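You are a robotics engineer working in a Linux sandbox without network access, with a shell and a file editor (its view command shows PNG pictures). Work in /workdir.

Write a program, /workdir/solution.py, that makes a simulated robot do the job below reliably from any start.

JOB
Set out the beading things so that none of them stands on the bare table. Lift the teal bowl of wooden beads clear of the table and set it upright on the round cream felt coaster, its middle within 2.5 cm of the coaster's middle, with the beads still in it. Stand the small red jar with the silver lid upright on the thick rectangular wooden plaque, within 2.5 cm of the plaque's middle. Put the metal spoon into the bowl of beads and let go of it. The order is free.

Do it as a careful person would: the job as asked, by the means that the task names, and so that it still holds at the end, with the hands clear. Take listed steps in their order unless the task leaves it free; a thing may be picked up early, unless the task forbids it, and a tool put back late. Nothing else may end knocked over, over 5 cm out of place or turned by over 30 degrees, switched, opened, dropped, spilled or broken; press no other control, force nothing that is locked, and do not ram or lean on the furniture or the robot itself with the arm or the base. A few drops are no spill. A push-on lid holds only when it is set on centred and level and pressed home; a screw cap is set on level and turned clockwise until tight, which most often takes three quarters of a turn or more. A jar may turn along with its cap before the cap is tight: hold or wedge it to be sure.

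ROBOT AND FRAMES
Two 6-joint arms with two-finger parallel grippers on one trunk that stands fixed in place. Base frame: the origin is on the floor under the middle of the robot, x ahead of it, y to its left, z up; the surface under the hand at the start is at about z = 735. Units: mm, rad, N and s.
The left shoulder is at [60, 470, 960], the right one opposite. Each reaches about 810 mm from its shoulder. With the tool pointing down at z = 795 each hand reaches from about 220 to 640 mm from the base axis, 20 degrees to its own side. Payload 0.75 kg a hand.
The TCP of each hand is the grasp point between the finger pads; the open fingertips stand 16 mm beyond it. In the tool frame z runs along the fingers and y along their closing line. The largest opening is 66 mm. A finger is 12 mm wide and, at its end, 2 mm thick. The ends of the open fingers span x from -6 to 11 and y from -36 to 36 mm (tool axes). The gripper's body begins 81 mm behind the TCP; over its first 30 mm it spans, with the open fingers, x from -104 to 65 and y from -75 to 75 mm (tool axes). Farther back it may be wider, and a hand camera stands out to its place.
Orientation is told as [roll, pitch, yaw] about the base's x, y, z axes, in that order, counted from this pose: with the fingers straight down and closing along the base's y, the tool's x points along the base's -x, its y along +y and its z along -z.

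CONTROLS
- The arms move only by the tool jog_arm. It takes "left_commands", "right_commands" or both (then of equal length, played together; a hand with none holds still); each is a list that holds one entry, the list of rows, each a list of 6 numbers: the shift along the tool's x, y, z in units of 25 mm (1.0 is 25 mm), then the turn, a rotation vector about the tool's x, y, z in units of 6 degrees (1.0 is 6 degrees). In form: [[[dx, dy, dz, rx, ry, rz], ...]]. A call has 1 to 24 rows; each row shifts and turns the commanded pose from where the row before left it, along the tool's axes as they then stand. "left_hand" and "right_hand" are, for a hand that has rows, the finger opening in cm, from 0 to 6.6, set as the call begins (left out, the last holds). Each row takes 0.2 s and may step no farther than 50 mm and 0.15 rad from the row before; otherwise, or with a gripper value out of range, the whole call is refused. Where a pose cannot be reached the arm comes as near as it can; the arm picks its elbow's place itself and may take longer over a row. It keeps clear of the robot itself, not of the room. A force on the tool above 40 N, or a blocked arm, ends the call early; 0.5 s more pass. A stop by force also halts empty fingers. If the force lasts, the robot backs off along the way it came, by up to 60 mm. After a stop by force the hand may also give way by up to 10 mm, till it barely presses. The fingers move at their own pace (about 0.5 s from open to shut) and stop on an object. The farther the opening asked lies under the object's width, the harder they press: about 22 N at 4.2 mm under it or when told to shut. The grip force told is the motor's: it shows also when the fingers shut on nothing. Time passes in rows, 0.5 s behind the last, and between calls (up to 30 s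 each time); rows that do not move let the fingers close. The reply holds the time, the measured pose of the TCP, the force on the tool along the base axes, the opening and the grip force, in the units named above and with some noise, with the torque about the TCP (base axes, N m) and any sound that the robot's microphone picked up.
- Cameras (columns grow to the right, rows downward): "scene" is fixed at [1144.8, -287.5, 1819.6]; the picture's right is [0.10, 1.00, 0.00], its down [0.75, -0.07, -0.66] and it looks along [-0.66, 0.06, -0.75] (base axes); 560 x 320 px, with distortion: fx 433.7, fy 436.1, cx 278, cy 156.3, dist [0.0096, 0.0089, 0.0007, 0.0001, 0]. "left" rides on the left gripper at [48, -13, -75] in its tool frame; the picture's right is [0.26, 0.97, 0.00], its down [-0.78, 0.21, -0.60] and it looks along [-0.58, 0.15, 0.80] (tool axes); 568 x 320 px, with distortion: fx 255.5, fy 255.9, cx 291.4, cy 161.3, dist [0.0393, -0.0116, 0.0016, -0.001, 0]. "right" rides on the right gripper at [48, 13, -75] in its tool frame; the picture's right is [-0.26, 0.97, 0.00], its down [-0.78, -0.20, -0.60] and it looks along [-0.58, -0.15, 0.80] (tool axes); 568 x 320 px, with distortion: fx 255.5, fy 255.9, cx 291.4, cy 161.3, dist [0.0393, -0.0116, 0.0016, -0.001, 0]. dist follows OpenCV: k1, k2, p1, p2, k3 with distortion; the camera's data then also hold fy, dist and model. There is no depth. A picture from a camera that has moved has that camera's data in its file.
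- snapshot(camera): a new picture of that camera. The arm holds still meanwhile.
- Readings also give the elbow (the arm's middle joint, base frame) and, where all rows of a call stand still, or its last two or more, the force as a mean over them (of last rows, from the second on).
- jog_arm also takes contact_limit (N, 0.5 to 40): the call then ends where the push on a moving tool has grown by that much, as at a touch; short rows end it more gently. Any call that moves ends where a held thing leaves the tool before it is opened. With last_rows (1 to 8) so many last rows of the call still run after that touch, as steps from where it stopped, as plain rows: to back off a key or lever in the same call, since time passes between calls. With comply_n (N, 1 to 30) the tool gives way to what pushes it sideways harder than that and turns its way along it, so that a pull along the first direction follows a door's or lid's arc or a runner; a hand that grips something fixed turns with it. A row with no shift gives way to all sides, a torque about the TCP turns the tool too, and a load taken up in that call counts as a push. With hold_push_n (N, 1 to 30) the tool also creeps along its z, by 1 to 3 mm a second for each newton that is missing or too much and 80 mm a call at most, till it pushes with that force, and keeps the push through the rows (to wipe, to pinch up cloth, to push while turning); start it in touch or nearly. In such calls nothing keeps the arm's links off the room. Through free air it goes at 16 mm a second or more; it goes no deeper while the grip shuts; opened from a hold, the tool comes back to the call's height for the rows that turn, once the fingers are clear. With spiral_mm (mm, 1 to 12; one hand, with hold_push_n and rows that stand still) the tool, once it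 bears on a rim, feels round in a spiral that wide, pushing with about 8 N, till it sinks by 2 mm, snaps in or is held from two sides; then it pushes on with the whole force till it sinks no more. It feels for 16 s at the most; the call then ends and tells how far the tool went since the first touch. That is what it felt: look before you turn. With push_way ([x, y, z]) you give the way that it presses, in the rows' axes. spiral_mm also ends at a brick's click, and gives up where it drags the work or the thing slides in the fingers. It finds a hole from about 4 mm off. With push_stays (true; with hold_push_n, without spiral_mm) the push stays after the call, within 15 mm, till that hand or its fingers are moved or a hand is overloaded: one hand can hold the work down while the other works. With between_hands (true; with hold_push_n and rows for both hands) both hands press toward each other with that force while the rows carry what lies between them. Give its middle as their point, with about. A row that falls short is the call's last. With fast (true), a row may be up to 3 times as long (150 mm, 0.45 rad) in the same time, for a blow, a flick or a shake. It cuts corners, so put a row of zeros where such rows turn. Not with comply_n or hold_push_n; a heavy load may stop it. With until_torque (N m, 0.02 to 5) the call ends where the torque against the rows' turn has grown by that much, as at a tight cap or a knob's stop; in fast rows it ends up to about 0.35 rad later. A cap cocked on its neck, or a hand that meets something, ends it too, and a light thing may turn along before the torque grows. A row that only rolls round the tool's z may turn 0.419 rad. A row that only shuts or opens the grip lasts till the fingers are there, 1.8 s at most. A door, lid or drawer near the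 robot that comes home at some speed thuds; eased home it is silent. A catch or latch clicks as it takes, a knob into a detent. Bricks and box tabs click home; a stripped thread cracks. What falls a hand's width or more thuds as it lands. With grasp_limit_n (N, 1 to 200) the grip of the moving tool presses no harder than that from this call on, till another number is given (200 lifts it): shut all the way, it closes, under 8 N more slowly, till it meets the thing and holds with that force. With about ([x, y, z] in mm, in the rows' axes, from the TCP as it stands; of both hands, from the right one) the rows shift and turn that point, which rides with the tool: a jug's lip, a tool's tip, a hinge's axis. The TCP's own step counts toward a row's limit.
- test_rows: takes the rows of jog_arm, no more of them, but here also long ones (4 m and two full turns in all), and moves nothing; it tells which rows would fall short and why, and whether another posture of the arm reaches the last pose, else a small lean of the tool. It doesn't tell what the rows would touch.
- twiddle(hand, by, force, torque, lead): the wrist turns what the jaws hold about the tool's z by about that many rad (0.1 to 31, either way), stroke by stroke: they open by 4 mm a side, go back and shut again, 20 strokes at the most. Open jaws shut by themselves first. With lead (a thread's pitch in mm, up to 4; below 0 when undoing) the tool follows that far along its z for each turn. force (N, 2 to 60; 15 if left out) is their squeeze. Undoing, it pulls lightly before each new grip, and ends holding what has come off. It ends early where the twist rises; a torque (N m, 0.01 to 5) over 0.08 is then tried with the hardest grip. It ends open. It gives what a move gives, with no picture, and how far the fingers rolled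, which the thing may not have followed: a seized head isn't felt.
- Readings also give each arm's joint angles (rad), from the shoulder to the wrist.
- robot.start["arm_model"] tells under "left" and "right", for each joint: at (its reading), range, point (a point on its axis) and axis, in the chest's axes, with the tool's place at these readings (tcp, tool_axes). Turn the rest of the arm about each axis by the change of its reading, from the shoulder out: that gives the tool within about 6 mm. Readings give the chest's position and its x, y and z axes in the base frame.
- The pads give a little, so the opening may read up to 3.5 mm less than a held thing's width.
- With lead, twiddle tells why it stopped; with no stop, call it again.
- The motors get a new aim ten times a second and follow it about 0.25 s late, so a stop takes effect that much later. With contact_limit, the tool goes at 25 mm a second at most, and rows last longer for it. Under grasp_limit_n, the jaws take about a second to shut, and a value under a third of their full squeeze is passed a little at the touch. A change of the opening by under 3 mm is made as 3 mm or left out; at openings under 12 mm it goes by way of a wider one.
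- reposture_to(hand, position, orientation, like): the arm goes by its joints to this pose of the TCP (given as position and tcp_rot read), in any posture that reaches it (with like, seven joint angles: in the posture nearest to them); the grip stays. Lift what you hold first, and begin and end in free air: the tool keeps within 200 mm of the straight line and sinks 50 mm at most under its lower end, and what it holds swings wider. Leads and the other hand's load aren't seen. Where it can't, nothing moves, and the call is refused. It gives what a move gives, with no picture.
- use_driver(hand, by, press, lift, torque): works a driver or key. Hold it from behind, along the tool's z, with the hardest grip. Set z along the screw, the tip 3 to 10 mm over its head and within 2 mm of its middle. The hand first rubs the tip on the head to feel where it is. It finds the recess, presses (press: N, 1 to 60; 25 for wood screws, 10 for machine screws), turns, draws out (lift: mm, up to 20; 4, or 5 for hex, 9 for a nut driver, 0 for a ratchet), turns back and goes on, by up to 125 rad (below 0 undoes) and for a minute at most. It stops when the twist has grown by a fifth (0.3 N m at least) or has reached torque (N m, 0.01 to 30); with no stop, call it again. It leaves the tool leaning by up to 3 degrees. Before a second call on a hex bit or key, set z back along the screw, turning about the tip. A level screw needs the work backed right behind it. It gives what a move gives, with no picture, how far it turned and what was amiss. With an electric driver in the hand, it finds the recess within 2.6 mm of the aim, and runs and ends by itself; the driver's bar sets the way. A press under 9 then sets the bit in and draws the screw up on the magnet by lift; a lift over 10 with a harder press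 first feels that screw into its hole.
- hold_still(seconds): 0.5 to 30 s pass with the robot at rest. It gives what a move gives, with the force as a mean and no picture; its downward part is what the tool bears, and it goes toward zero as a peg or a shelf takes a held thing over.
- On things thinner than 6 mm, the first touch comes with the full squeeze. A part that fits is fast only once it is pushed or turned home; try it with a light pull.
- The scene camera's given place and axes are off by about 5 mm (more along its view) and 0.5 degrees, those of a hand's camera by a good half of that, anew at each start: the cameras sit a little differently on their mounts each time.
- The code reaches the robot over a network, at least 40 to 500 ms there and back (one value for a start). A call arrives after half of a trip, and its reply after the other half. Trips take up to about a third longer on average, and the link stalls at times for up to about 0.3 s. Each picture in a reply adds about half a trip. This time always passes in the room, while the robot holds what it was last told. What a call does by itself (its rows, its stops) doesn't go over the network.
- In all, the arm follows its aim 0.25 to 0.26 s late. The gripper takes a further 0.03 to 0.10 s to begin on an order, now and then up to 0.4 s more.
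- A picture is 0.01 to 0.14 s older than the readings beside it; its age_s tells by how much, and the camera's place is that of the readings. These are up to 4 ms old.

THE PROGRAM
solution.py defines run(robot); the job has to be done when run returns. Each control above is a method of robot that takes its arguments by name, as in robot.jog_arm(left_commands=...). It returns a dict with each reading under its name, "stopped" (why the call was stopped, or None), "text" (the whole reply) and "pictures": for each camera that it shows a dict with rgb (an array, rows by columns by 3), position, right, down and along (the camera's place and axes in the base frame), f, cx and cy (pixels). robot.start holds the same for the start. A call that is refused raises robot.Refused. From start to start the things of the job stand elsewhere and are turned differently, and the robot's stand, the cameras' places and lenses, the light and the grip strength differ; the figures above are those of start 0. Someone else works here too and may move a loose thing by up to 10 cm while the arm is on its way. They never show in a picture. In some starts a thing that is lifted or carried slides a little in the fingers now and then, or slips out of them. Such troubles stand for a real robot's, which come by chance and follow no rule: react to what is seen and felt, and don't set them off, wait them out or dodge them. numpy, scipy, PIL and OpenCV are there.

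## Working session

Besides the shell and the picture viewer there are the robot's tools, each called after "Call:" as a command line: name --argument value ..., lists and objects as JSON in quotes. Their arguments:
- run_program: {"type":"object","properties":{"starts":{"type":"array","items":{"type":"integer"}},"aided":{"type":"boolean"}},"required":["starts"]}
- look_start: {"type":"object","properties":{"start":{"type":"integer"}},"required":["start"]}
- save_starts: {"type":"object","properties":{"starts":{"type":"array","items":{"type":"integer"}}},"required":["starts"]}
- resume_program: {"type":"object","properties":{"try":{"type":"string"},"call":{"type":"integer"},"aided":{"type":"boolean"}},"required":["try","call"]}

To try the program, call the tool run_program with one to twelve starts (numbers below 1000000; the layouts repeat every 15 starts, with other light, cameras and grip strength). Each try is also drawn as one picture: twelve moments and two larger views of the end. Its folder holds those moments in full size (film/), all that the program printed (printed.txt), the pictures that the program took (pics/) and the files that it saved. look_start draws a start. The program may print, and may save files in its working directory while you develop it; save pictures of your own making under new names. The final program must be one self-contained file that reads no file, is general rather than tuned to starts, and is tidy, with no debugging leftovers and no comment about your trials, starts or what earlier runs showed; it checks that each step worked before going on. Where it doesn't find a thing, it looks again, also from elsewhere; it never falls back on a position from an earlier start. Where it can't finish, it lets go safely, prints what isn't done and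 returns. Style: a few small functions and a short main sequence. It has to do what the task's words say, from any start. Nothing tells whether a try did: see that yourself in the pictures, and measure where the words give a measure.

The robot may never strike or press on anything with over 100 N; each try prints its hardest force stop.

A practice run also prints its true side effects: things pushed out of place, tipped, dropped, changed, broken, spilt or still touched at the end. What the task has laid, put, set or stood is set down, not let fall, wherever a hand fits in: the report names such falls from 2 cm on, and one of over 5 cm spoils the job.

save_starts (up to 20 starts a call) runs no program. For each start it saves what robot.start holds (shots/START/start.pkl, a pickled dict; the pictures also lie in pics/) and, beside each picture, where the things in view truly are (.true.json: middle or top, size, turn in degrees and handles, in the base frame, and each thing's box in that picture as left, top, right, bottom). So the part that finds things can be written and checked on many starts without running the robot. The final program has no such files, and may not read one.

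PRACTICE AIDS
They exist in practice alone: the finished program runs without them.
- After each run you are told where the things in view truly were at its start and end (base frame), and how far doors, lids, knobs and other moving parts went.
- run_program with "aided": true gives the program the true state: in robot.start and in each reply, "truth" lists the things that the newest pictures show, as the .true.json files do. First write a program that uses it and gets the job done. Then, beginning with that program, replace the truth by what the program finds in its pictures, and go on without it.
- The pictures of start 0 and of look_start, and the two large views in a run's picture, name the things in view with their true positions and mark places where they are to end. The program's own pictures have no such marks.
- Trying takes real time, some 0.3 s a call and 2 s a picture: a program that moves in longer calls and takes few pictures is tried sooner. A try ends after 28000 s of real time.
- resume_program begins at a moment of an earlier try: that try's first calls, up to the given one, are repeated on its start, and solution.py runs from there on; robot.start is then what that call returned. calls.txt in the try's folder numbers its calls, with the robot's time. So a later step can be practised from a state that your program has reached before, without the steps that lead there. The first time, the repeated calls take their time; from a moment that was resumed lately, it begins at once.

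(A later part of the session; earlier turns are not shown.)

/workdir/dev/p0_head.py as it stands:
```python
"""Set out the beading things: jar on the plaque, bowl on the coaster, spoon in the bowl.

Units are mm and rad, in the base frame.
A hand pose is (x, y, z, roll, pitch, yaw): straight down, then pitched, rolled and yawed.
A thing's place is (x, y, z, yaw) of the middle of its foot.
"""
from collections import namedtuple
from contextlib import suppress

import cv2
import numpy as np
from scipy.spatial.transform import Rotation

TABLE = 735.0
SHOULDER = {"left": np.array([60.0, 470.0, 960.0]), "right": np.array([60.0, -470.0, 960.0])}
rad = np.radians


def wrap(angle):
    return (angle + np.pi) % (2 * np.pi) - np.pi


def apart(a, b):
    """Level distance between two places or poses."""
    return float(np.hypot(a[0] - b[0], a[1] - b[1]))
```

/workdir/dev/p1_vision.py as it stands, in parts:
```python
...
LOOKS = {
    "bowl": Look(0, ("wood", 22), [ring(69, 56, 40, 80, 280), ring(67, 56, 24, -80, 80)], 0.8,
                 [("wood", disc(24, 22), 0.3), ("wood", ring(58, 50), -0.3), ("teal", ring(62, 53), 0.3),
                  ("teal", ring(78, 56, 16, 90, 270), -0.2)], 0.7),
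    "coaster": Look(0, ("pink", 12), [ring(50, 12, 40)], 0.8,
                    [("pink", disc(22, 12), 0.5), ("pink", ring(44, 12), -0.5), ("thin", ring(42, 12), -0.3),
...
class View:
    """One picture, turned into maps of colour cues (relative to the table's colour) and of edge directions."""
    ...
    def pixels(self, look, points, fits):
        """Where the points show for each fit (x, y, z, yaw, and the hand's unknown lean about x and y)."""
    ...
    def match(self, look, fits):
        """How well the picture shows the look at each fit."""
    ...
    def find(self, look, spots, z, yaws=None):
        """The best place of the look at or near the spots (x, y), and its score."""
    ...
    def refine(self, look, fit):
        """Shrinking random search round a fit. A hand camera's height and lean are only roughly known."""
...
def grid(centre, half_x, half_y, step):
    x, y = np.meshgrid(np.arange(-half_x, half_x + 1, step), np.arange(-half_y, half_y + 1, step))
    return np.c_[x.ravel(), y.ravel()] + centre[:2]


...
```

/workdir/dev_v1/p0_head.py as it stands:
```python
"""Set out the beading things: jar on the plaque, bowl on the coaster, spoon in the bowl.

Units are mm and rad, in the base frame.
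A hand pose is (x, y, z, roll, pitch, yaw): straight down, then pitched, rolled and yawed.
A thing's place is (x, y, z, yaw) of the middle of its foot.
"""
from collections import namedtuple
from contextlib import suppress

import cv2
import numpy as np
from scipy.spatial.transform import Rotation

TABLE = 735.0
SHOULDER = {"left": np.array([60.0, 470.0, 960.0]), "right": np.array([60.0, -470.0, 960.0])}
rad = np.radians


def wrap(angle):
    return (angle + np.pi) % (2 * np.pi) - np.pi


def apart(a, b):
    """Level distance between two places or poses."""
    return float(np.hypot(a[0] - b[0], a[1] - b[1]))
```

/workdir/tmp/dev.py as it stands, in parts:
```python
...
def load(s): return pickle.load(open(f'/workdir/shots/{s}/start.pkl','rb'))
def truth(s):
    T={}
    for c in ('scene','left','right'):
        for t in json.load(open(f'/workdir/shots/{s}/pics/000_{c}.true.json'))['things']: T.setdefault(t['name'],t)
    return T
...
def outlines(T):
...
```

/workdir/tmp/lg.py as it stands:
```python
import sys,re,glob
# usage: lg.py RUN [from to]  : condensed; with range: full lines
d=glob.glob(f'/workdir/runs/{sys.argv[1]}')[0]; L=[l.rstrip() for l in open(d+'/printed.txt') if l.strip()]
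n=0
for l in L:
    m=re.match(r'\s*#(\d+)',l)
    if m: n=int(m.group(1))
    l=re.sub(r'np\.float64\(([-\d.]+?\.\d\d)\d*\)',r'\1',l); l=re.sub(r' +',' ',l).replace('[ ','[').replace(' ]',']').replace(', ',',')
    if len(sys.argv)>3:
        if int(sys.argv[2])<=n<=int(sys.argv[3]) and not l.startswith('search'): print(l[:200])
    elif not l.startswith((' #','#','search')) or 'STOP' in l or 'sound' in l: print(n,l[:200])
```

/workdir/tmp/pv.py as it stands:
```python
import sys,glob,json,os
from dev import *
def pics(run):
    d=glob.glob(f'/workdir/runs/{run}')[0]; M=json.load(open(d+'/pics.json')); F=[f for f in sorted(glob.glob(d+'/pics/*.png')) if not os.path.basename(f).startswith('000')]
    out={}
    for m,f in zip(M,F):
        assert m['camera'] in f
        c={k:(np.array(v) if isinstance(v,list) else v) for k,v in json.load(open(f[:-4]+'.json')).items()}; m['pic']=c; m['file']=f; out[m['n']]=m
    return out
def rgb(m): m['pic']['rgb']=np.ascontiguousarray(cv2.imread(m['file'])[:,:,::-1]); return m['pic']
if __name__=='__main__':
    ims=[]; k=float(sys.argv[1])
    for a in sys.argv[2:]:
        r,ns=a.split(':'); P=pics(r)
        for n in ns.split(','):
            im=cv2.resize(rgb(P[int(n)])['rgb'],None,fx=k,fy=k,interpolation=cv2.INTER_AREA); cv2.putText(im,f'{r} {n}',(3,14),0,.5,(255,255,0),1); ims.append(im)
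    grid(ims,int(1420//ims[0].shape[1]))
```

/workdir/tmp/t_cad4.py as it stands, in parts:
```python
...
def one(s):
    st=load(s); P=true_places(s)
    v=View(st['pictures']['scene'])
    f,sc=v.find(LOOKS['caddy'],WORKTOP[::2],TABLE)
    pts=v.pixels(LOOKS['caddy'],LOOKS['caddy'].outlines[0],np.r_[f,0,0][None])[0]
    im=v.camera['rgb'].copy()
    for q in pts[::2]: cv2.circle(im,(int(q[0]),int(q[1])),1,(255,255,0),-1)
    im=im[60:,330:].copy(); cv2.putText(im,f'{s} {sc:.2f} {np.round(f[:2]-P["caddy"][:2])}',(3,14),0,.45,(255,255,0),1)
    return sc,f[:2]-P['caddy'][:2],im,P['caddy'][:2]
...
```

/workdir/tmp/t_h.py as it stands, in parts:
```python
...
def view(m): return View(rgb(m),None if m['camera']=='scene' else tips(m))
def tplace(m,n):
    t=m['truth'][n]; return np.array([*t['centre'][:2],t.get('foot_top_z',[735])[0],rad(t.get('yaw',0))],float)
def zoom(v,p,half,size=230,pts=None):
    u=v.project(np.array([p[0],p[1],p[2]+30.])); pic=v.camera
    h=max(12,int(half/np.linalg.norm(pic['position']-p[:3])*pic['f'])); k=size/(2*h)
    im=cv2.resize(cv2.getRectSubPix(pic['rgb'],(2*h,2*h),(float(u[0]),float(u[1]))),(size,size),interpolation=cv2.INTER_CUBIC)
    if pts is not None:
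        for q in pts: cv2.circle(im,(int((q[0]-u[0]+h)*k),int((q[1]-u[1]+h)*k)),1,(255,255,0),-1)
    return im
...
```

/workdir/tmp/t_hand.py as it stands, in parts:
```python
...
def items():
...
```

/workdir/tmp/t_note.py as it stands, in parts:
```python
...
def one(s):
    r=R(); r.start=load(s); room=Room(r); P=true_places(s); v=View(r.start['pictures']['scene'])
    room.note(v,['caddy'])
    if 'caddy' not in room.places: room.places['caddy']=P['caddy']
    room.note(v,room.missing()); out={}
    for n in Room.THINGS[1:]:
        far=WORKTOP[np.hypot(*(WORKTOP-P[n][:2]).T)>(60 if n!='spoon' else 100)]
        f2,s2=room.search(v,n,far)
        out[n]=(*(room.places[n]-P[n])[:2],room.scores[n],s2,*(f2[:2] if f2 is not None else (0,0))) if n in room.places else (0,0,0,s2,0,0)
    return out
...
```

View /workdir/runs/013_start8/film.png

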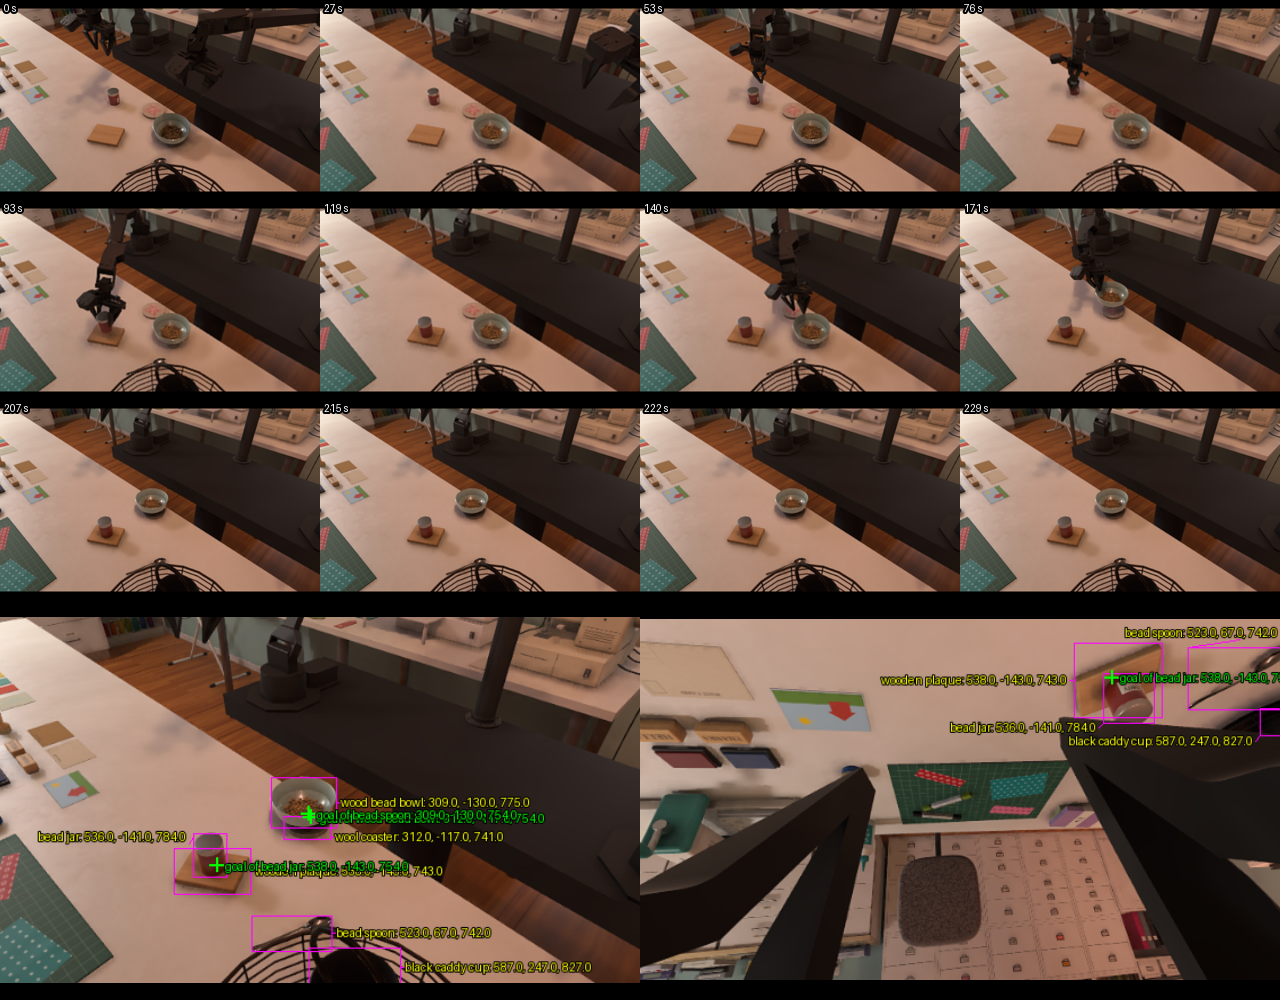

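```bash
cd /workdir && cat tmp/t_plan3.py tmp/t_h.py; cat runs/013_start8/calls.txt | head -20; python - <<'E'
import json,glob
d=json.load(open('/workdir/shots/0/pics/000_scene.true.json'))
for t in (d if isinstance(d,list) else d.get('things',d.get('truth',[]))): print(t)
E
```

```text
from t_plan import true_places
import time
exec(''.join(open(f'/workdir/dev/{p}.py').read() for p in ('p0_head','p1_vision','p2_plan')))
def span(side,pose):
    return np.linalg.norm(pose[:3]-200*tool_axes(pose)[:,2]-SHOULDER[side])
def show(p,P):
    if p.cost>1000: return f'{p.name} -'.ljust(58)
    h=HANDLING[p.name]; a=holding(P[p.name],p.pick_yaw,p.grip)[0,0]; b=holding(P[h.base],p.put_yaw,p.grip,h.rest)[0,0]
    lean=lambda q: np.degrees(np.arccos(-tool_axes(q)[2,2]))
    return f"{p.name} {p.side[0]} {p.cost:4.1f} x{p.grip[0]:3.0f} {np.degrees(p.grip[3:]).round().astype(int)} span {max(span(p.side,a),span(p.side,raised(a,54))):3.0f} {max(span(p.side,b),span(p.side,raised(b,54))):3.0f} lean {lean(a):2.0f} {lean(b):2.0f}".ljust(58)
for s in range(15):
    P=true_places(s); out=[]
    out.append(show(choose('jar',P),P)); P['jar']=P['plaque']+[0,0,16,0]
    out.append(show(choose('bowl',P),P))
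    o2=[show(choose('spoon',P),P)]; P['bowl']=P['coaster']+[0,0,12,0]
    o2.append(show(choose('spoon',P),P))
    print('%2d'%s,' | '.join(out)); print('  ',' | '.join(o2))
from pv import *
import dev
exec(open('/workdir/dev/p0_head.py').read()+open('/workdir/dev/p1_vision.py').read()+open('/workdir/dev/p2_plan.py').read())
def tips(m):
    s=m['camera']; r=m['reading']; R=Rotation.from_euler('xyz',r[s+'_tcp_rot']).as_matrix()*[-1,1,-1]
    return np.array(r[s+'_position'])+16*R[:,2]
def view(m): return View(rgb(m),None if m['camera']=='scene' else tips(m))
def tplace(m,n):
    t=m['truth'][n]; return np.array([*t['centre'][:2],t.get('foot_top_z',[735])[0],rad(t.get('yaw',0))],float)
def zoom(v,p,half,size=230,pts=None):
    u=v.project(np.array([p[0],p[1],p[2]+30.])); pic=v.camera
    h=max(12,int(half/np.linalg.norm(pic['position']-p[:3])*pic['f'])); k=size/(2*h)
    im=cv2.resize(cv2.getRectSubPix(pic['rgb'],(2*h,2*h),(float(u[0]),float(u[1]))),(size,size),interpolation=cv2.INTER_CUBIC)
    if pts is not None:
        for q in pts: cv2.circle(im,(int((q[0]-u[0]+h)*k),int((q[1]-u[1]+h)*k)),1,(255,255,0),-1)
    return im
if __name__=='__main__':
    ims=[]
    for r in ['009_start0','009_start1','009_start2','011_start3','011_start4','011_start5','011_start7','011_start10','011_start14']:
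        m=[m for m in pics(r).values() if m['camera']=='scene'][-1]; v=view(m); p=tplace(m,'bowl')
        f,sc=v.find(LOOKS['bowl'],grid(p,32,32,4),p[2])
        ims+=[zoom(v,f,110),zoom(v,f,110,pts=np.vstack([v.pixels(LOOKS['bowl'],o,np.r_[f,0,0][None])[0] for o in LOOKS['bowl'].outlines]))]
        cv2.putText(ims[-1],f'{r[4:]} {sc:.2f}',(3,14),0,.5,(255,255,0),1)
    dev.grid(ims,6)
1 4.2 s jog_arm
2 8.0 s jog_arm
3 11.9 s jog_arm
4 12.1 s snapshot
5 12.6 s snapshot
6 18.8 s jog_arm
7 22.6 s jog_arm
8 22.7 s snapshot
9 26.7 s jog_arm
10 30.5 s jog_arm
11 36.1 s jog_arm
12 36.2 s snapshot
13 40.9 s jog_arm
14 45.0 s jog_arm
15 48.8 s jog_arm
16 48.9 s snapshot
17 53.1 s jog_arm
18 53.2 s snapshot
19 53.9 s snapshot
20 56.3 s jog_arm
{'name': 'wood bead bowl', 'centre': [299.0, -23.0, 763.0], 'size': [140.0, 136.0, 56.0], 'yaw': 97.0, 'tilt': 0, 'foot_top_z': [735.0, 791.0], 'box': [308, 148, 354, 186]}
{'name': 'wool coaster', 'centre': [448.0, -294.0, 741.0], 'size': [100.0, 100.0, 12.0], 'yaw': 2.0, 'tilt': 0, 'foot_top_z': [735.0, 747.0], 'box': [230, 205, 264, 236]}
{'name': 'bead jar', 'centre': [460.0, -418.0, 768.0], 'size': [52.0, 52.0, 66.0], 'yaw': 44.0, 'tilt': 0, 'foot_top_z': [735.0, 801.0], 'box': [193, 208, 213, 236]}
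{'name': 'wooden plaque', 'centre': [547.0, -147.0, 743.0], 'size': [120.0, 85.0, 16.0], 'yaw': -171.0, 'tilt': 0, 'foot_top_z': [735.0, 751.0], 'box': [281, 225, 322, 270]}
{'name': 'bead spoon', 'centre': [424.0, -110.0, 742.0], 'size': [140.0, 29.0, 14.0], 'yaw': -96.0, 'tilt': 0, 'foot_top_z': [735.0, 749.0], 'handles': [[426.0, -91.0, 742.0]], 'box': [285, 204, 331, 212]}
{'name': 'black caddy cup', 'centre': [537.0, 197.0, 827.0], 'size': [104.0, 101.0, 135.0], 'yaw': -90.0, 'tilt': 0, 'foot_top_z': [759.0, 894.0], 'box': [407, 187, 456, 240]}
{'name': 'felt pen', 'centre': [535.0, 282.0, 860.0], 'size': [13.0, 13.0, 195.0], 'yaw': -90.0, 'tilt': 8, 'foot_top_z': [763.0, 958.0], 'box': [459, 181, 473, 214]}
{'name': 'felt pen', 'centre': [587.0, 273.0, 860.0], 'size': [13.0, 13.0, 195.0], 'yaw': -90.0, 'tilt': 8, 'foot_top_z': [763.0, 958.0], 'box': [466, 204, 479, 222]}
{'name': 'black caddy cup', 'centre': [643.0, 168.0, 827.0], 'size': [104.0, 101.0, 135.0], 'yaw': -90.0, 'tilt': 0, 'foot_top_z': [759.0, 894.0], 'box': [408, 222, 460, 281]}
{'name': 'turning tool caddy basket', 'centre': [604.0, 236.0, 804.0], 'handles': [[604.0, 236.0, 1105.0]], 'moves': 'turns', 'axis': [0.0, 0.0, 1.0], 'pivot': [604.0, 236.0, 755.0], 'now': -0.0, 'shut_open': [0.0, 360.0], 'box': [390, 170, 526, 303]}
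{'name': 'felt pen', 'centre': [544.0, 334.0, 860.0], 'size': [13.0, 13.0, 195.0], 'yaw': -90.0, 'tilt': 8, 'foot_top_z': [763.0, 958.0], 'box': [471, 184, 502, 223]}
{'name': 'felt pen', 'centre': [641.0, 253.0, 860.0], 'size': [13.0, 13.0, 195.0], 'yaw': -90.0, 'tilt': 8, 'foot_top_z': [763.0, 958.0], 'box': [464, 217, 479, 251]}
{'name': 'black caddy cup', 'centre': [565.0, 303.0, 827.0], 'size': [104.0, 101.0, 135.0], 'yaw': -90.0, 'tilt': 0, 'foot_top_z': [759.0, 894.0], 'box': [448, 194, 500, 244]}
{'name': 'felt pen', 'centre': [596.0, 324.0, 860.0], 'size': [13.0, 13.0, 195.0], 'yaw': -90.0, 'tilt': 8, 'foot_top_z': [763.0, 958.0], 'box': [484, 206, 510, 226]}
{'name': 'felt pen', 'centre': [693.0, 244.0, 860.0], 'size': [13.0, 13.0, 195.0], 'yaw': -90.0, 'tilt': 8, 'foot_top_z': [763.0, 958.0], 'box': [472, 243, 486, 261]}
{'name': 'felt pen', 'centre': [651.0, 305.0, 860.0], 'size': [13.0, 13.0, 195.0], 'yaw': -90.0, 'tilt': 8, 'foot_top_z': [763.0, 958.0], 'box': [476, 220, 510, 263]}
```

```bash
cd /workdir && python - <<'E'
from PIL import Image
d='runs/013_start8/pics/'
fs=['005_scene','006_left','010_left','016_left']
im=Image.new('RGB',(1136,640))
for i,f in enumerate(fs): im.paste(Image.open(d+f+'.png'),((i%2)*568,(i//2)*320))
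im.save('tmp/m.png')
E
cat tmp/pv.py tmp/dev.py; ls runs
```

```text
import sys,glob,json,os
from dev import *
def pics(run):
    d=glob.glob(f'/workdir/runs/{run}')[0]; M=json.load(open(d+'/pics.json')); F=[f for f in sorted(glob.glob(d+'/pics/*.png')) if not os.path.basename(f).startswith('000')]
    out={}
    for m,f in zip(M,F):
        assert m['camera'] in f
        c={k:(np.array(v) if isinstance(v,list) else v) for k,v in json.load(open(f[:-4]+'.json')).items()}; m['pic']=c; m['file']=f; out[m['n']]=m
    return out
def rgb(m): m['pic']['rgb']=np.ascontiguousarray(cv2.imread(m['file'])[:,:,::-1]); return m['pic']
if __name__=='__main__':
    ims=[]; k=float(sys.argv[1])
    for a in sys.argv[2:]:
        r,ns=a.split(':'); P=pics(r)
        for n in ns.split(','):
            im=cv2.resize(rgb(P[int(n)])['rgb'],None,fx=k,fy=k,interpolation=cv2.INTER_AREA); cv2.putText(im,f'{r} {n}',(3,14),0,.5,(255,255,0),1); ims.append(im)
    grid(ims,int(1420//ims[0].shape[1]))
import pickle, numpy as np, cv2, json, sys
from scipy.spatial.transform import Rotation as Rot
def load(s): return pickle.load(open(f'/workdir/shots/{s}/start.pkl','rb'))
def truth(s):
    T={}
    for c in ('scene','left','right'):
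        for t in json.load(open(f'/workdir/shots/{s}/pics/000_{c}.true.json'))['things']: T.setdefault(t['name'],t)
    return T
def proj(c,P):
    P=np.asarray(P,float); d=P-c['position']
    z=d@c['along']; x=d@c['right']/z; y=d@c['down']/z
    k1,k2,p1,p2,k3=c['dist']; r=x*x+y*y; g=1+r*(k1+r*(k2+r*k3))
    return np.stack([c['cx']+c['f']*(x*g+2*p1*x*y+p2*(r+2*x*x)),c['cy']+c['fy']*(y*g+p1*(r+2*y*y)+2*p2*x*y)],-1)
def outlines(T):
    a=np.linspace(0,2*np.pi,60); out=[]
    def circ(c,r,z): return np.c_[c[0]+r*np.cos(a),c[1]+r*np.sin(a),z+0*a]
    def rect(t,z):
        y=np.radians(t['yaw']); u=np.array([np.cos(y),np.sin(y)])*t['size'][0]/2; v=np.array([-np.sin(y),np.cos(y)])*t['size'][1]/2
        c=np.array(t['centre'][:2]); return np.array([list(c+i*u+j*v)+[z] for i,j in ((1,1),(1,-1),(-1,-1),(-1,1),(1,1))])
    for n,t in T.items():
        if n=='wood bead bowl': out.append(circ(t['centre'],69,t['foot_top_z'][1]))
        if n=='wool coaster': out.append(circ(t['centre'],50,t['foot_top_z'][1]))
        if n=='bead jar': out+= [circ(t['centre'],26,z) for z in t['foot_top_z']]
        if n=='wooden plaque': out.append(rect(t,751))
        if n=='bead spoon': out.append(rect(t,t['centre'][2]))
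        if 'basket' in n: out+= [circ(t['centre'],170,873)]
    return out
def draw(c,curves,k=1,col=(0,255,0)):
    im=cv2.resize(c['rgb'],None,fx=k,fy=k,interpolation=cv2.INTER_CUBIC)
    for P in curves:
        if ((P-c['position'])@c['along']).min()<20: continue
        uv=(proj(c,P)+.5)*k-.5
        if np.abs(uv).max()<3000: cv2.polylines(im,[(uv*16).round().astype(np.int32)],False,col,1,cv2.LINE_AA,4)
    return im
def grid(ims,n,path='/workdir/tmp/m.png'):
    h=max(i.shape[0] for i in ims); w=max(i.shape[1] for i in ims)
    ims=[np.pad(i,((0,h-i.shape[0]),(0,w-i.shape[1]),(0,0))) for i in ims]
    while len(ims)%n: ims.append(ims[0]*0)
    cv2.imwrite(path,np.vstack([np.hstack(ims[i:i+n]) for i in range(0,len(ims),n)])[:,:,::-1])
002_start0
006_start0
007_start0
008_start0
008_start1
008_start6
009_start0
009_start1
009_start2
010_start0
010_start2
010_start8
011_start10
011_start14
011_start3
011_start4
011_start5
011_start7
012_start14
012_start22
012_start3
012_start4
013_start14
013_start3
013_start49
013_start5
013_start58
013_start8
```

View /workdir/tmp/m.png

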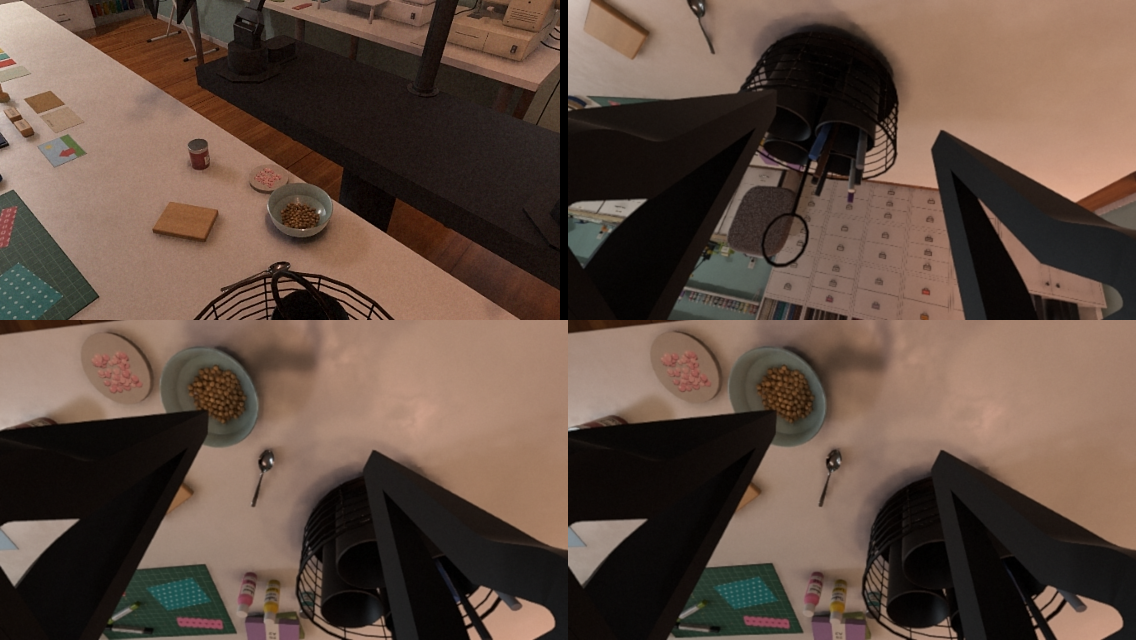

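```bash
cd /workdir/tmp && cat t_note.py; cat t_plan.py | head -20; cat > t_loc.py <<'E'
from t_h import *
from multiprocessing import Pool
NM={'wood bead bowl':'bowl','bead jar':'jar','wool coaster':'coaster','wooden plaque':'plaque','bead spoon':'spoon','turning tool caddy basket':'caddy'}
def one(s):
    st=dev.load(s); T={NM[k]:v for k,v in dev.truth(s).items() if k in NM}
    v=View(st['pictures']['scene']); out={}; rng=np.random.default_rng(s)
    for n in ('caddy','spoon','bowl','jar','plaque','coaster'):
        if n not in T: continue
        p=np.r_[T[n]['centre'][:2],735,rad(T[n].get('yaw') or 0)]
        q=p+np.r_[rng.uniform(-35,35,2),0,rng.normal()*0.06]; look=LOOKS[n]
        f,sc=v.find(look,grid(q,48,48,4),735.,q[3]+rad(np.arange(-10,11,5)) if look.period else None)
        out[n]=(sc,None if f is None else apart(f,p))
    return out
if __name__=='__main__':
    cv2.setNumThreads(1); R=Pool(2).map(one,range(75))
    for n in ('caddy','spoon','bowl','jar','plaque','coaster'):
        L=sorted((round(r[n][0],2),None if r[n][1] is None else round(r[n][1]),s) for s,r in enumerate(R) if n in r)
        print(n,len(L),[x for x in L if x[0]<LOOKS[n].least+0.05], 'max err of the rest',max(x[1] for x in L if x[0]>=LOOKS[n].least+.05))
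E
time python t_loc.py
```

```text
from t_plan import true_places
from dev import load
import cv2
exec(''.join(open(f'/workdir/dev/{p}.py').read() for p in ('p0_head','p1_vision','p2_plan','p3_job')))
log=lambda *a:None
from multiprocessing import Pool
class R: pass
def one(s):
    r=R(); r.start=load(s); room=Room(r); P=true_places(s); v=View(r.start['pictures']['scene'])
    room.note(v,['caddy'])
    if 'caddy' not in room.places: room.places['caddy']=P['caddy']
    room.note(v,room.missing()); out={}
    for n in Room.THINGS[1:]:
        far=WORKTOP[np.hypot(*(WORKTOP-P[n][:2]).T)>(60 if n!='spoon' else 100)]
        f2,s2=room.search(v,n,far)
        out[n]=(*(room.places[n]-P[n])[:2],room.scores[n],s2,*(f2[:2] if f2 is not None else (0,0))) if n in room.places else (0,0,0,s2,0,0)
    return out
if __name__=='__main__':
    S=list(range(75)); cv2.setNumThreads(1); Rs=Pool(2).map(one,S)
    for n in Room.THINGS[1:]:
        A=np.array([r[n] for r in Rs]); e=np.hypot(A[:,0],A[:,1])
        print(n,'err',np.sort(e)[-5:].round(),'low',[(S[i],round(float(A[i,2]),2)) for i in np.argsort(A[:,2])[:6]],'med',np.median(A[:,2]).round(2))
        print('   false',[(S[i],round(float(A[i,3]),2),A[i,4:].round().astype(int).tolist()) for i in np.argsort(-A[:,3])[:6]],'bad',[S[i] for i in np.where(e>30)[0]])
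from dev import *
exec(open('/workdir/dev/p0_head.py').read()+open('/workdir/dev/p2_plan.py').read())
import time
NM={'bowl':'wood bead bowl','jar':'bead jar','coaster':'wool coaster','plaque':'wooden plaque','spoon':'bead spoon','caddy':'turning tool caddy basket'}
CAD={6:(654,385),7:(704,335),9:(654,385)}
def true_places(s):
    T=truth(s); P={}
    for k,n in NM.items():
        for ss in range(s%15,75,15):
            t=(T if k!='caddy' else truth(ss)).get(n)
            if t: P[k]=np.array([*t['centre'][:2],735,rad(t.get('yaw',0))]); break
    if 'caddy' not in P: P['caddy']=np.array([*CAD[s%15],735,0.])
    return P
def best(name,P):
    out=[]
    for side in SHOULDER:
        G=[g for g,_ in HANDLING[name].grips]; H=np.array([h for _,h in HANDLING[name].grips])
        p,c=pick_costs(side,name,G,P); q,d=put_costs(side,name,G,P)
        tot=c.min(0)+d.min(0)+H; i=tot.argmin()
        out.append(f"{side[0]} {tot[i]:7.1f} ({min(c.min(0)[i],99):4.1f},{min(d.min(0)[i],99):4.1f}) x{G[i][0]:4.0f} {np.degrees(G[i][3:]).round().astype(int)}" if tot[i]<1000 else '-')
caddy 47 [(0.0, None, 8), (0.0, None, 12), (0.0, None, 29), (0.0, None, 71), (0.0, None, 73), (0.18, 83, 3), (0.48, 27, 50)] max err of the rest 34
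spoon 75 [(0.95, 16, 44), (0.96, 8, 26), (0.97, 10, 11), (1.02, 6, 53), (1.02, 8, 73), (1.02, 13, 23), (1.03, 14, 2)] max err of the rest 26
bowl 75 [(0.73, 10, 58)] max err of the rest 31
jar 75 [(0.55, 9, 60), (0.62, 16, 28), (0.63, 7, 58), (0.64, 5, 70)] max err of the rest 28
plaque 75 [(0.9, 11, 26)] max err of the rest 23
coaster 75 [(0.67, 9, 4)] max err of the rest 30
real	0m28.606s
user	0m52.435s
sys	0m0.730s
```

```bash
cd /workdir/tmp && cat > t_loc2.py <<'E'
from t_h import *
from multiprocessing import Pool
NM={'bowl':'wood bead bowl','jar':'bead jar','coaster':'wool coaster','plaque':'wooden plaque','spoon':'bead spoon','caddy':'turning tool caddy basket'}
CAD={6:(654,385),7:(704,335),9:(654,385),10:(604,335)}
def true_places(s):
    T=dev.truth(s); P={}
    for k,n in NM.items():
        for ss in range(s%15,75,15):
            t=(T if k!='caddy' else dev.truth(ss)).get(n)
            if t: P[k]=np.array([*t['centre'][:2],735,rad(t.get('yaw',0))]); break
    if 'caddy' not in P: P['caddy']=np.array([*CAD[s%15],735,0.])
    return P
def one(s):
    st=dev.load(s); P=true_places(s)
    v=View(st['pictures']['scene']); rng=np.random.default_rng(s)
    f,sc=v.find(LOOKS['plaque'],grid(P['plaque'],32,32,4),735.); off=(f-P['plaque'])*[1,1,0,0]
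    v.cues['all']=np.ones_like(v.cues['dark'])
    p=P['caddy']+off; q=p+np.r_[rng.uniform(-35,35,2),0,0]; look=LOOKS['caddy']._replace(mark=('all',400))
    fits=np.c_[grid(q,48,48,4),np.full(625,735.),np.zeros((625,3))]
    f,sc=v.refine(look,fits[v.match(look,fits).argmax()])
    u=v.pixels(look,look.outlines[0],np.r_[p,0,0][None])[0]; vis=((u>0)&(u<[560,320])).all(1).mean()
    im=v.camera['rgb'].copy()
    for qq,col in ((p,(0,255,0)),(f,(255,255,0))):
        for u in v.pixels(look,look.outlines[0],np.r_[qq,0,0][None])[0]: cv2.circle(im,(int(u[0]),int(u[1])),1,col,-1)
    cv2.putText(im,f'{s} {sc:.2f}',(3,14),0,.5,(255,255,0),1)
    return round(sc,2),round(apart(f,p)),s,round(float(vis),2),im
if __name__=='__main__':
    cv2.setNumThreads(1); R=sorted(Pool(2).map(one,range(75)),key=lambda r:r[0])
    print([r[:4] for r in R])
    dev.grid([cv2.resize(r[4],None,fx=.62,fy=.62,interpolation=cv2.INTER_AREA) for r in R[:20]],4)
E
time python t_loc2.py
```

```text
[(0.14, 66, 48, 0.0), (0.22, 7, 52, 0.23), (0.3, 4, 67, 0.29), (0.34, 4, 69, 0.31), (0.35, 4, 25, 0.31), (0.37, 32, 49, 1.0), (0.48, 16, 50, 1.0), (0.52, 4, 54, 0.42), (0.53, 4, 29, 0.48), (0.61, 10, 71, 0.5), (0.62, 5, 8, 0.52), (0.62, 3, 18, 0.42), (0.66, 3, 39, 0.5), (0.69, 1, 33, 0.48), (0.69, 2, 73, 0.54), (0.71, 4, 22, 0.52), (0.71, 1, 45, 0.5), (0.72, 4, 3, 0.56), (0.76, 2, 43, 0.69), (0.77, 9, 15, 0.65), (0.78, 5, 9, 0.62), (0.78, 6, 16, 0.54), (0.78, 7, 26, 0.58), (0.79, 5, 12, 0.67), (0.81, 5, 32, 1.0), (0.81, 12, 47, 0.6), (0.84, 2, 51, 0.67), (0.85, 22, 21, 1.0), (0.85, 8, 62, 0.71), (0.88, 2, 42, 0.65), (0.89, 6, 13, 1.0), (0.89, 3, 61, 0.62), (0.9, 14, 41, 0.88), (0.92, 27, 5, 1.0), (0.92, 3, 17, 1.0), (0.92, 13, 27, 0.73), (0.92, 12, 31, 1.0), (0.92, 2, 37, 1.0), (0.93, 7, 1, 0.71), (0.94, 0, 57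, 0.73), (0.94, 6, 66, 1.0), (0.95, 11, 60, 1.0), (0.96, 1, 7, 0.81), (0.96, 3, 72, 0.85), (0.97, 11, 14, 0.75), (0.97, 0, 46, 0.77), (0.98, 12, 23, 1.0), (0.98, 3, 36, 1.0), (0.98, 5, 53, 1.0), (0.99, 3, 11, 1.0), (0.99, 11, 68, 1.0), (1.0, 6, 4, 1.0), (1.0, 1, 24, 0.83), (1.0, 6, 30, 1.0), (1.02, 4, 55, 1.0), (1.02, 6, 74, 0.83), (1.03, 3, 34, 1.0), (1.03, 12, 44, 1.0), (1.04, 21, 64, 1.0), (1.05, 9, 2, 1.0), (1.05, 1, 10, 0.85), (1.06, 9, 19, 1.0), (1.06, 7, 58, 1.0), (1.08, 7, 28, 1.0), (1.08, 19, 56, 1.0), (1.09, 7, 20, 1.0), (1.09, 5, 65, 1.0), (1.11, 7, 70, 1.0), (1.13, 7, 38, 1.0), (1.14, 8, 40, 1.0), (1.16, 8, 0, 1.0), (1.17, 1, 59, 0.92), (1.19, 4, 35, 1.0), (1.22, 1, 63, 1.0), (1.24, 1, 6, 0.96)]
real	0m9.191s
user	0m16.667s
sys	0m0.322s
```

View /workdir/tmp/m.png

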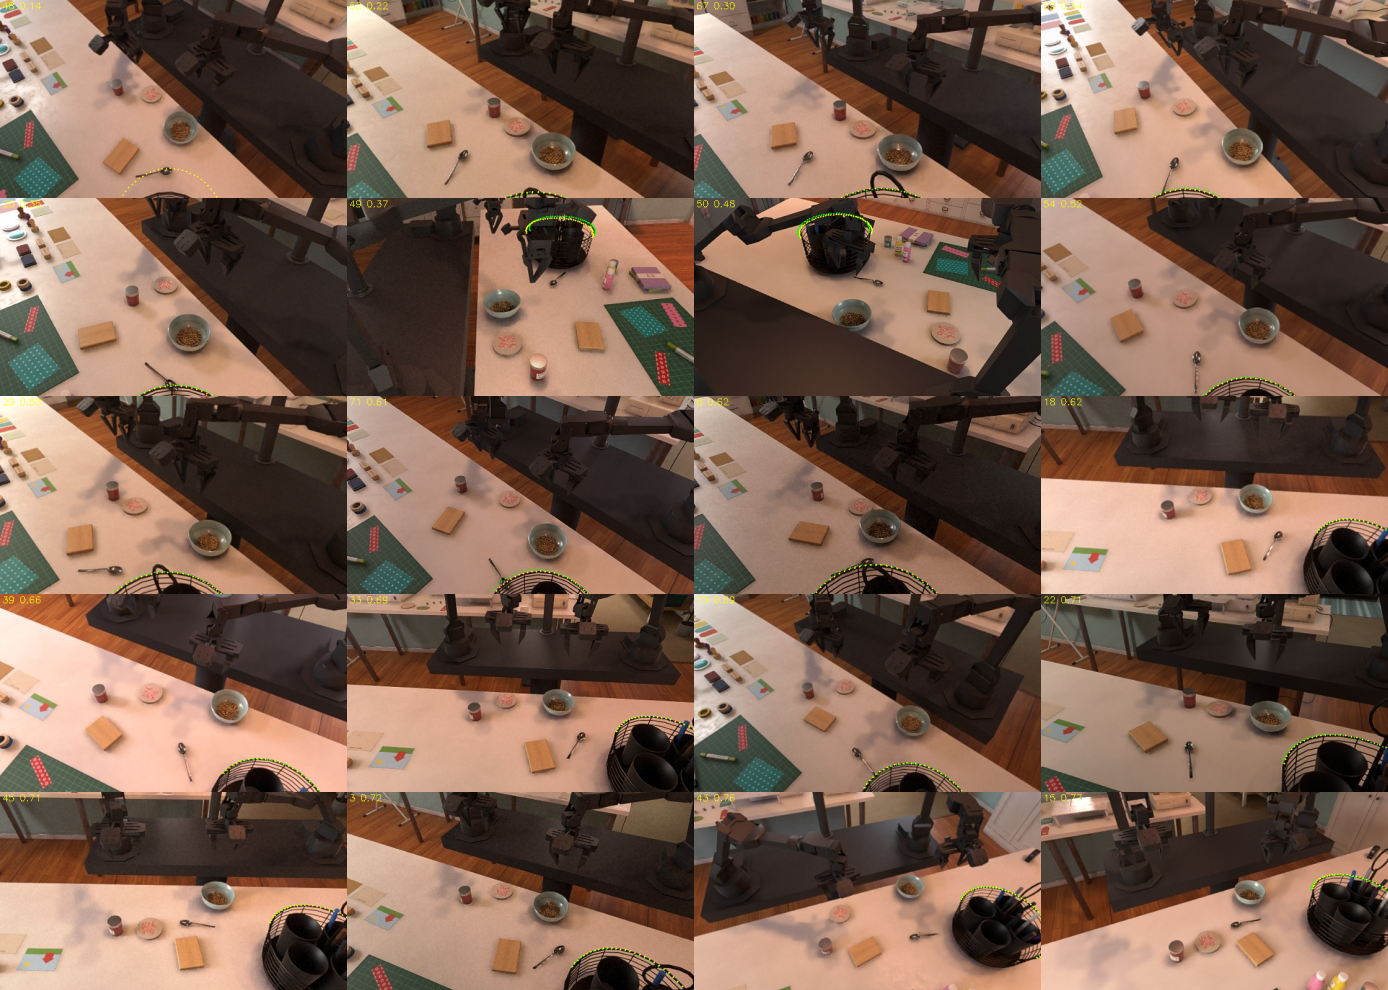

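```bash
cd /workdir/tmp && cat > t_dec.py <<'E'
from t_h import *
def dec(v,look,f):
    fits=np.r_[f,0,0][None]
    return [round(float(v.match(look._replace(patches=[]),fits)[0]),2)]+[(c,round(float(v.match(look._replace(weight=0.,patches=[(c,p,1)]),fits)[0]),2)) for c,p,w in look.patches]
if __name__=='__main__':
  ims=[]
  for a in sys.argv[1:]:
    r,n,name=a.split(':'); m=pics(r)[int(n)]; v=view(m); p=tplace(m,name if name!='handle' else 'bowl'); look=LOOKS[name]
    if name=='spoon': p[2]=735
    f,sc=v.find(look,grid(p,32,32,4),p[2]); print(a,round(sc,2),dec(v,look,f))
    ims+=[zoom(v,f,110,280,np.vstack([v.pixels(look,o,np.r_[f,0,0][None])[0] for o in look.outlines])[::2])]
    rgb0=v.camera['rgb']
    for c in ('wood','teal','thin'):
        v.camera['rgb']=(np.dstack([v.cues[c]]*3)*255).astype(np.uint8); ims.append(zoom(v,f,110,280))
  dev.grid(ims,4)
E
python t_dec.py 013_start8:5:bowl 013_start58:261:handle 013_start5:223:handle; python lg.py 013_start58 255 330 | grep -v "^ *#[0-9]* [lr] "
```

```text
#258 snap scene {'bowl': (292,-45,775,0),'coaster': (294,-44,741,0),'jar': (503,13,784,0),'plaque': (505,13,743,0),'spoon': (278,-72,792,57)}
#261 snap right
peek [-3.63 -4.41 -0.06 4.56] 0.7
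#266 snap left
#270 snap right
Trying again: the spoon or the bowl is not to be seen
#272 snap scene {'bowl': (292,-45,775,0),'coaster': (294,-44,741,0),'jar': (503,13,784,0),'plaque': (505,13,743,0),'spoon': (279,-73,792,45)}
#275 snap left
peek [1.29 -14.91 -0.43 1.2] 0.71
#279 snap left
#283 snap right
Trying again: the spoon or the bowl is not to be seen
#286 snap scene {'bowl': (292,-45,775,0),'coaster': (294,-44,741,0),'jar': (503,13,784,0),'plaque': (505,13,743,0),'spoon': (279,-74,792,39)}
#288 snap right
peek [11.13 -8.33 -0.69 0.79] 0.94
#291 snap left
#295 snap right
Trying again: the spoon or the bowl is not to be seen
#298 snap scene {'bowl': (292,-45,775,0),'coaster': (294,-44,741,0),'jar': (503,13,784,0),'plaque': (505,13,743,0),'spoon': (279,-74,792,37)}
#301 snap left
peek [1.25 -14.67 -0.58 1.19] 0.7
#306 snap left
#310 snap right
Trying again: the spoon or the bowl is not to be seen
#312 snap scene {'bowl': (292,-45,775,0),'coaster': (294,-44,741,0),'jar': (503,13,784,0),'plaque': (505,13,743,0),'spoon': (279,-74,791,35)}
#315 snap left
peek [0.85 -15.64 -0.65 1.19] 0.7
#319 snap left
#323 snap right
Trying again: the spoon or the bowl is not to be seen
#326 snap scene {'bowl': (292,-45,775,0),'coaster': (294,-44,741,0),'jar': (503,13,784,0),'plaque': (505,13,743,0),'spoon': (279,-74,791,34)}
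#328 snap right
peek [13.25 -2.59 -3.16 0.83] 1.19Traceback (most recent call last):
  File "/workdir/tmp/t_dec.py", line 10, in <module>
    f,sc=v.find(look,grid(p,32,32,4),p[2]); print(a,round(sc,2),dec(v,look,f))
                                                                ~~~^^^^^^^^^^
  File "/workdir/tmp/t_dec.py", line 4, in dec
    return [round(float(v.match(look._replace(patches=[]),fits)[0]),2)]+[(c,round(float(v.match(look._replace(weight=0.,patches=[(c,p,1)]),fits)[0]),2)) for c,p,w in look.patches]
                        ~~~~~~~^^^^^^^^^^^^^^^^^^^^^^^^^^^^^^^^
  File "<string>", line 182, in match
  File "<string>", line 166, in pixels
TypeError: unsupported operand type(s) for -: 'float' and 'NoneType'
```

View /workdir/tmp/m.png

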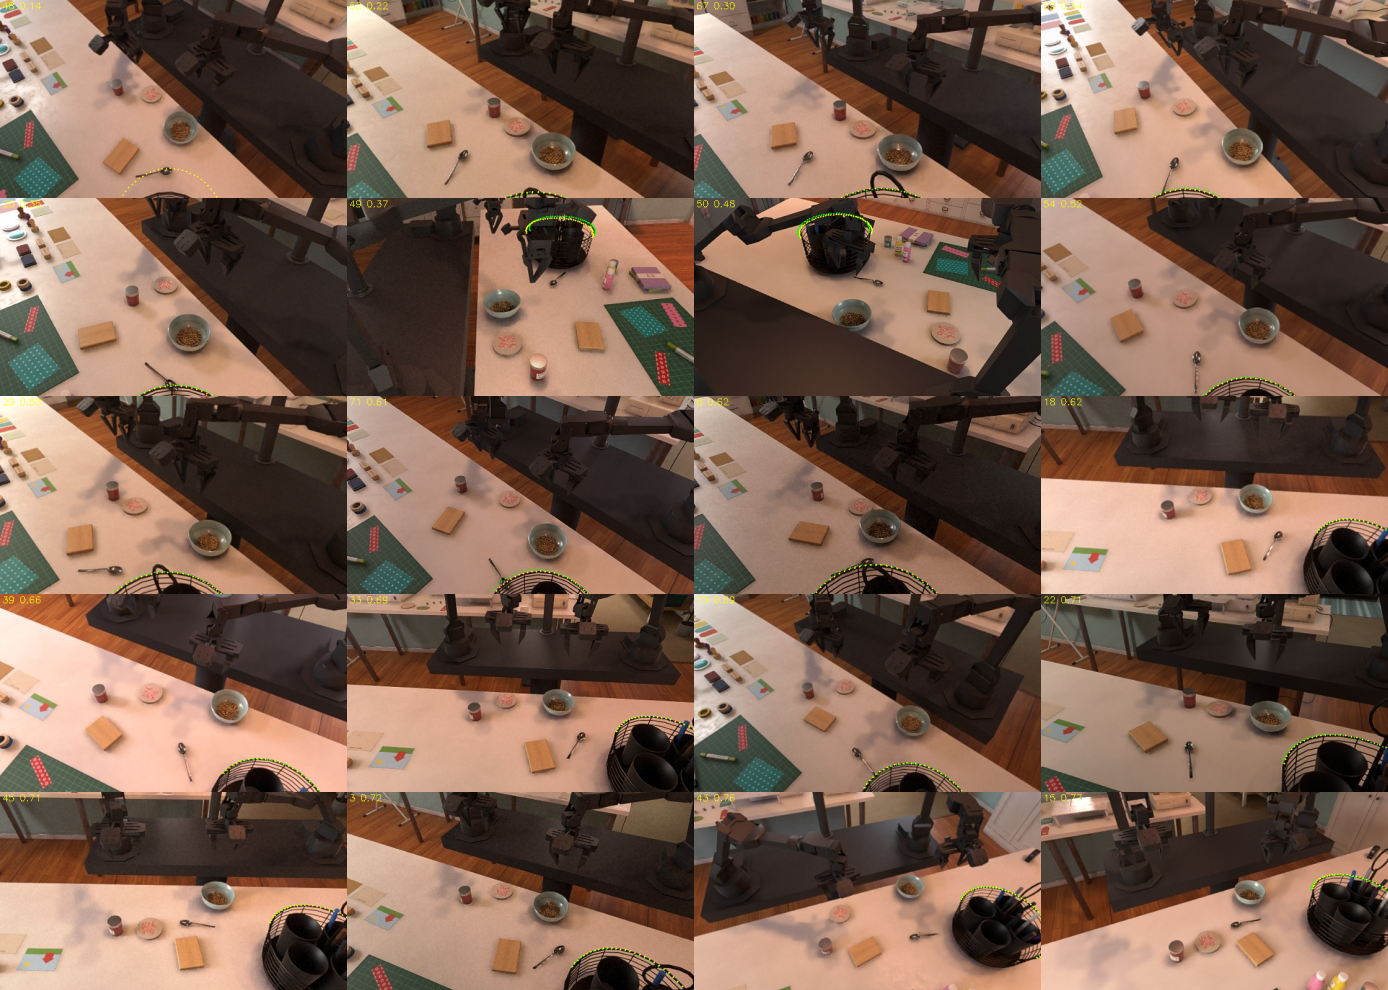

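```bash
cd /workdir/tmp && sed -i 's/f,sc=v.find(look,grid(p,32,32,4),p\[2\]); print/f,sc=v.find(look,grid(p,32,32,4),p[2]); f=p if f is None else f; print/' t_dec.py && python t_dec.py 013_start8:5:bowl 013_start58:261:handle 013_start58:275:handle 013_start5:223:handle; python - <<'E'
from pv import *
P=pics('013_start8'); print({n:(m['camera'],os.path.basename(m['file'])) for n,m in P.items()})
E
```

```text
013_start8:5:bowl 0.0 [-0.04, ('wood', 0.0), ('wood', 0.01), ('teal', 0.04), ('teal', 0.14)]
013_start58:261:handle 0.7 [-0.0, ('thin', 0.05), ('thin', 0.05), ('teal', 0.0), ('teal', 0.5), ('teal', 0.81), ('wood', 0.81)]
013_start58:275:handle 0.71 [0.04, ('thin', 0.0), ('thin', 0.01), ('teal', 0.0), ('teal', 0.5), ('teal', 0.87), ('wood', 0.71)]
013_start5:223:handle 0.99 [0.11, ('thin', 0.01), ('thin', 0.01), ('teal', 0.02), ('teal', 0.78), ('teal', 0.85), ('wood', 1.0)]
{4: ('scene', '005_scene.png'), 5: ('left', '006_left.png'), 8: ('left', '010_left.png'), 12: ('left', '016_left.png'), 16: ('right', '021_right.png'), 18: ('scene', '024_scene.png'), 19: ('right', '025_right.png'), 21: ('right', '027_right.png'), 51: ('scene', '063_scene.png'), 84: ('right', '100_right.png'), 86: ('scene', '103_scene.png'), 89: ('right', '107_right.png'), 91: ('scene', '109_scene.png'), 92: ('right', '110_right.png'), 96: ('right', '114_right.png'), 130: ('scene', '152_scene.png'), 162: ('right', '186_right.png'), 166: ('scene', '191_scene.png'), 167: ('scene', '192_scene.png'), 168: ('scene', '193_scene.png'), 169: ('scene', '194_scene.png'), 170: ('scene', '195_scene.png'), 171: ('scene', '196_scene.png'), 172: ('scene', '197_scene.png'), 173: ('scene', '198_scene.png'), 174: ('scene', '199_scene.png'), 175: ('scene', '200_scene.png'), 176: ('scene', '201_scene.png'), 177: ('scene',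 '202_scene.png')}
```

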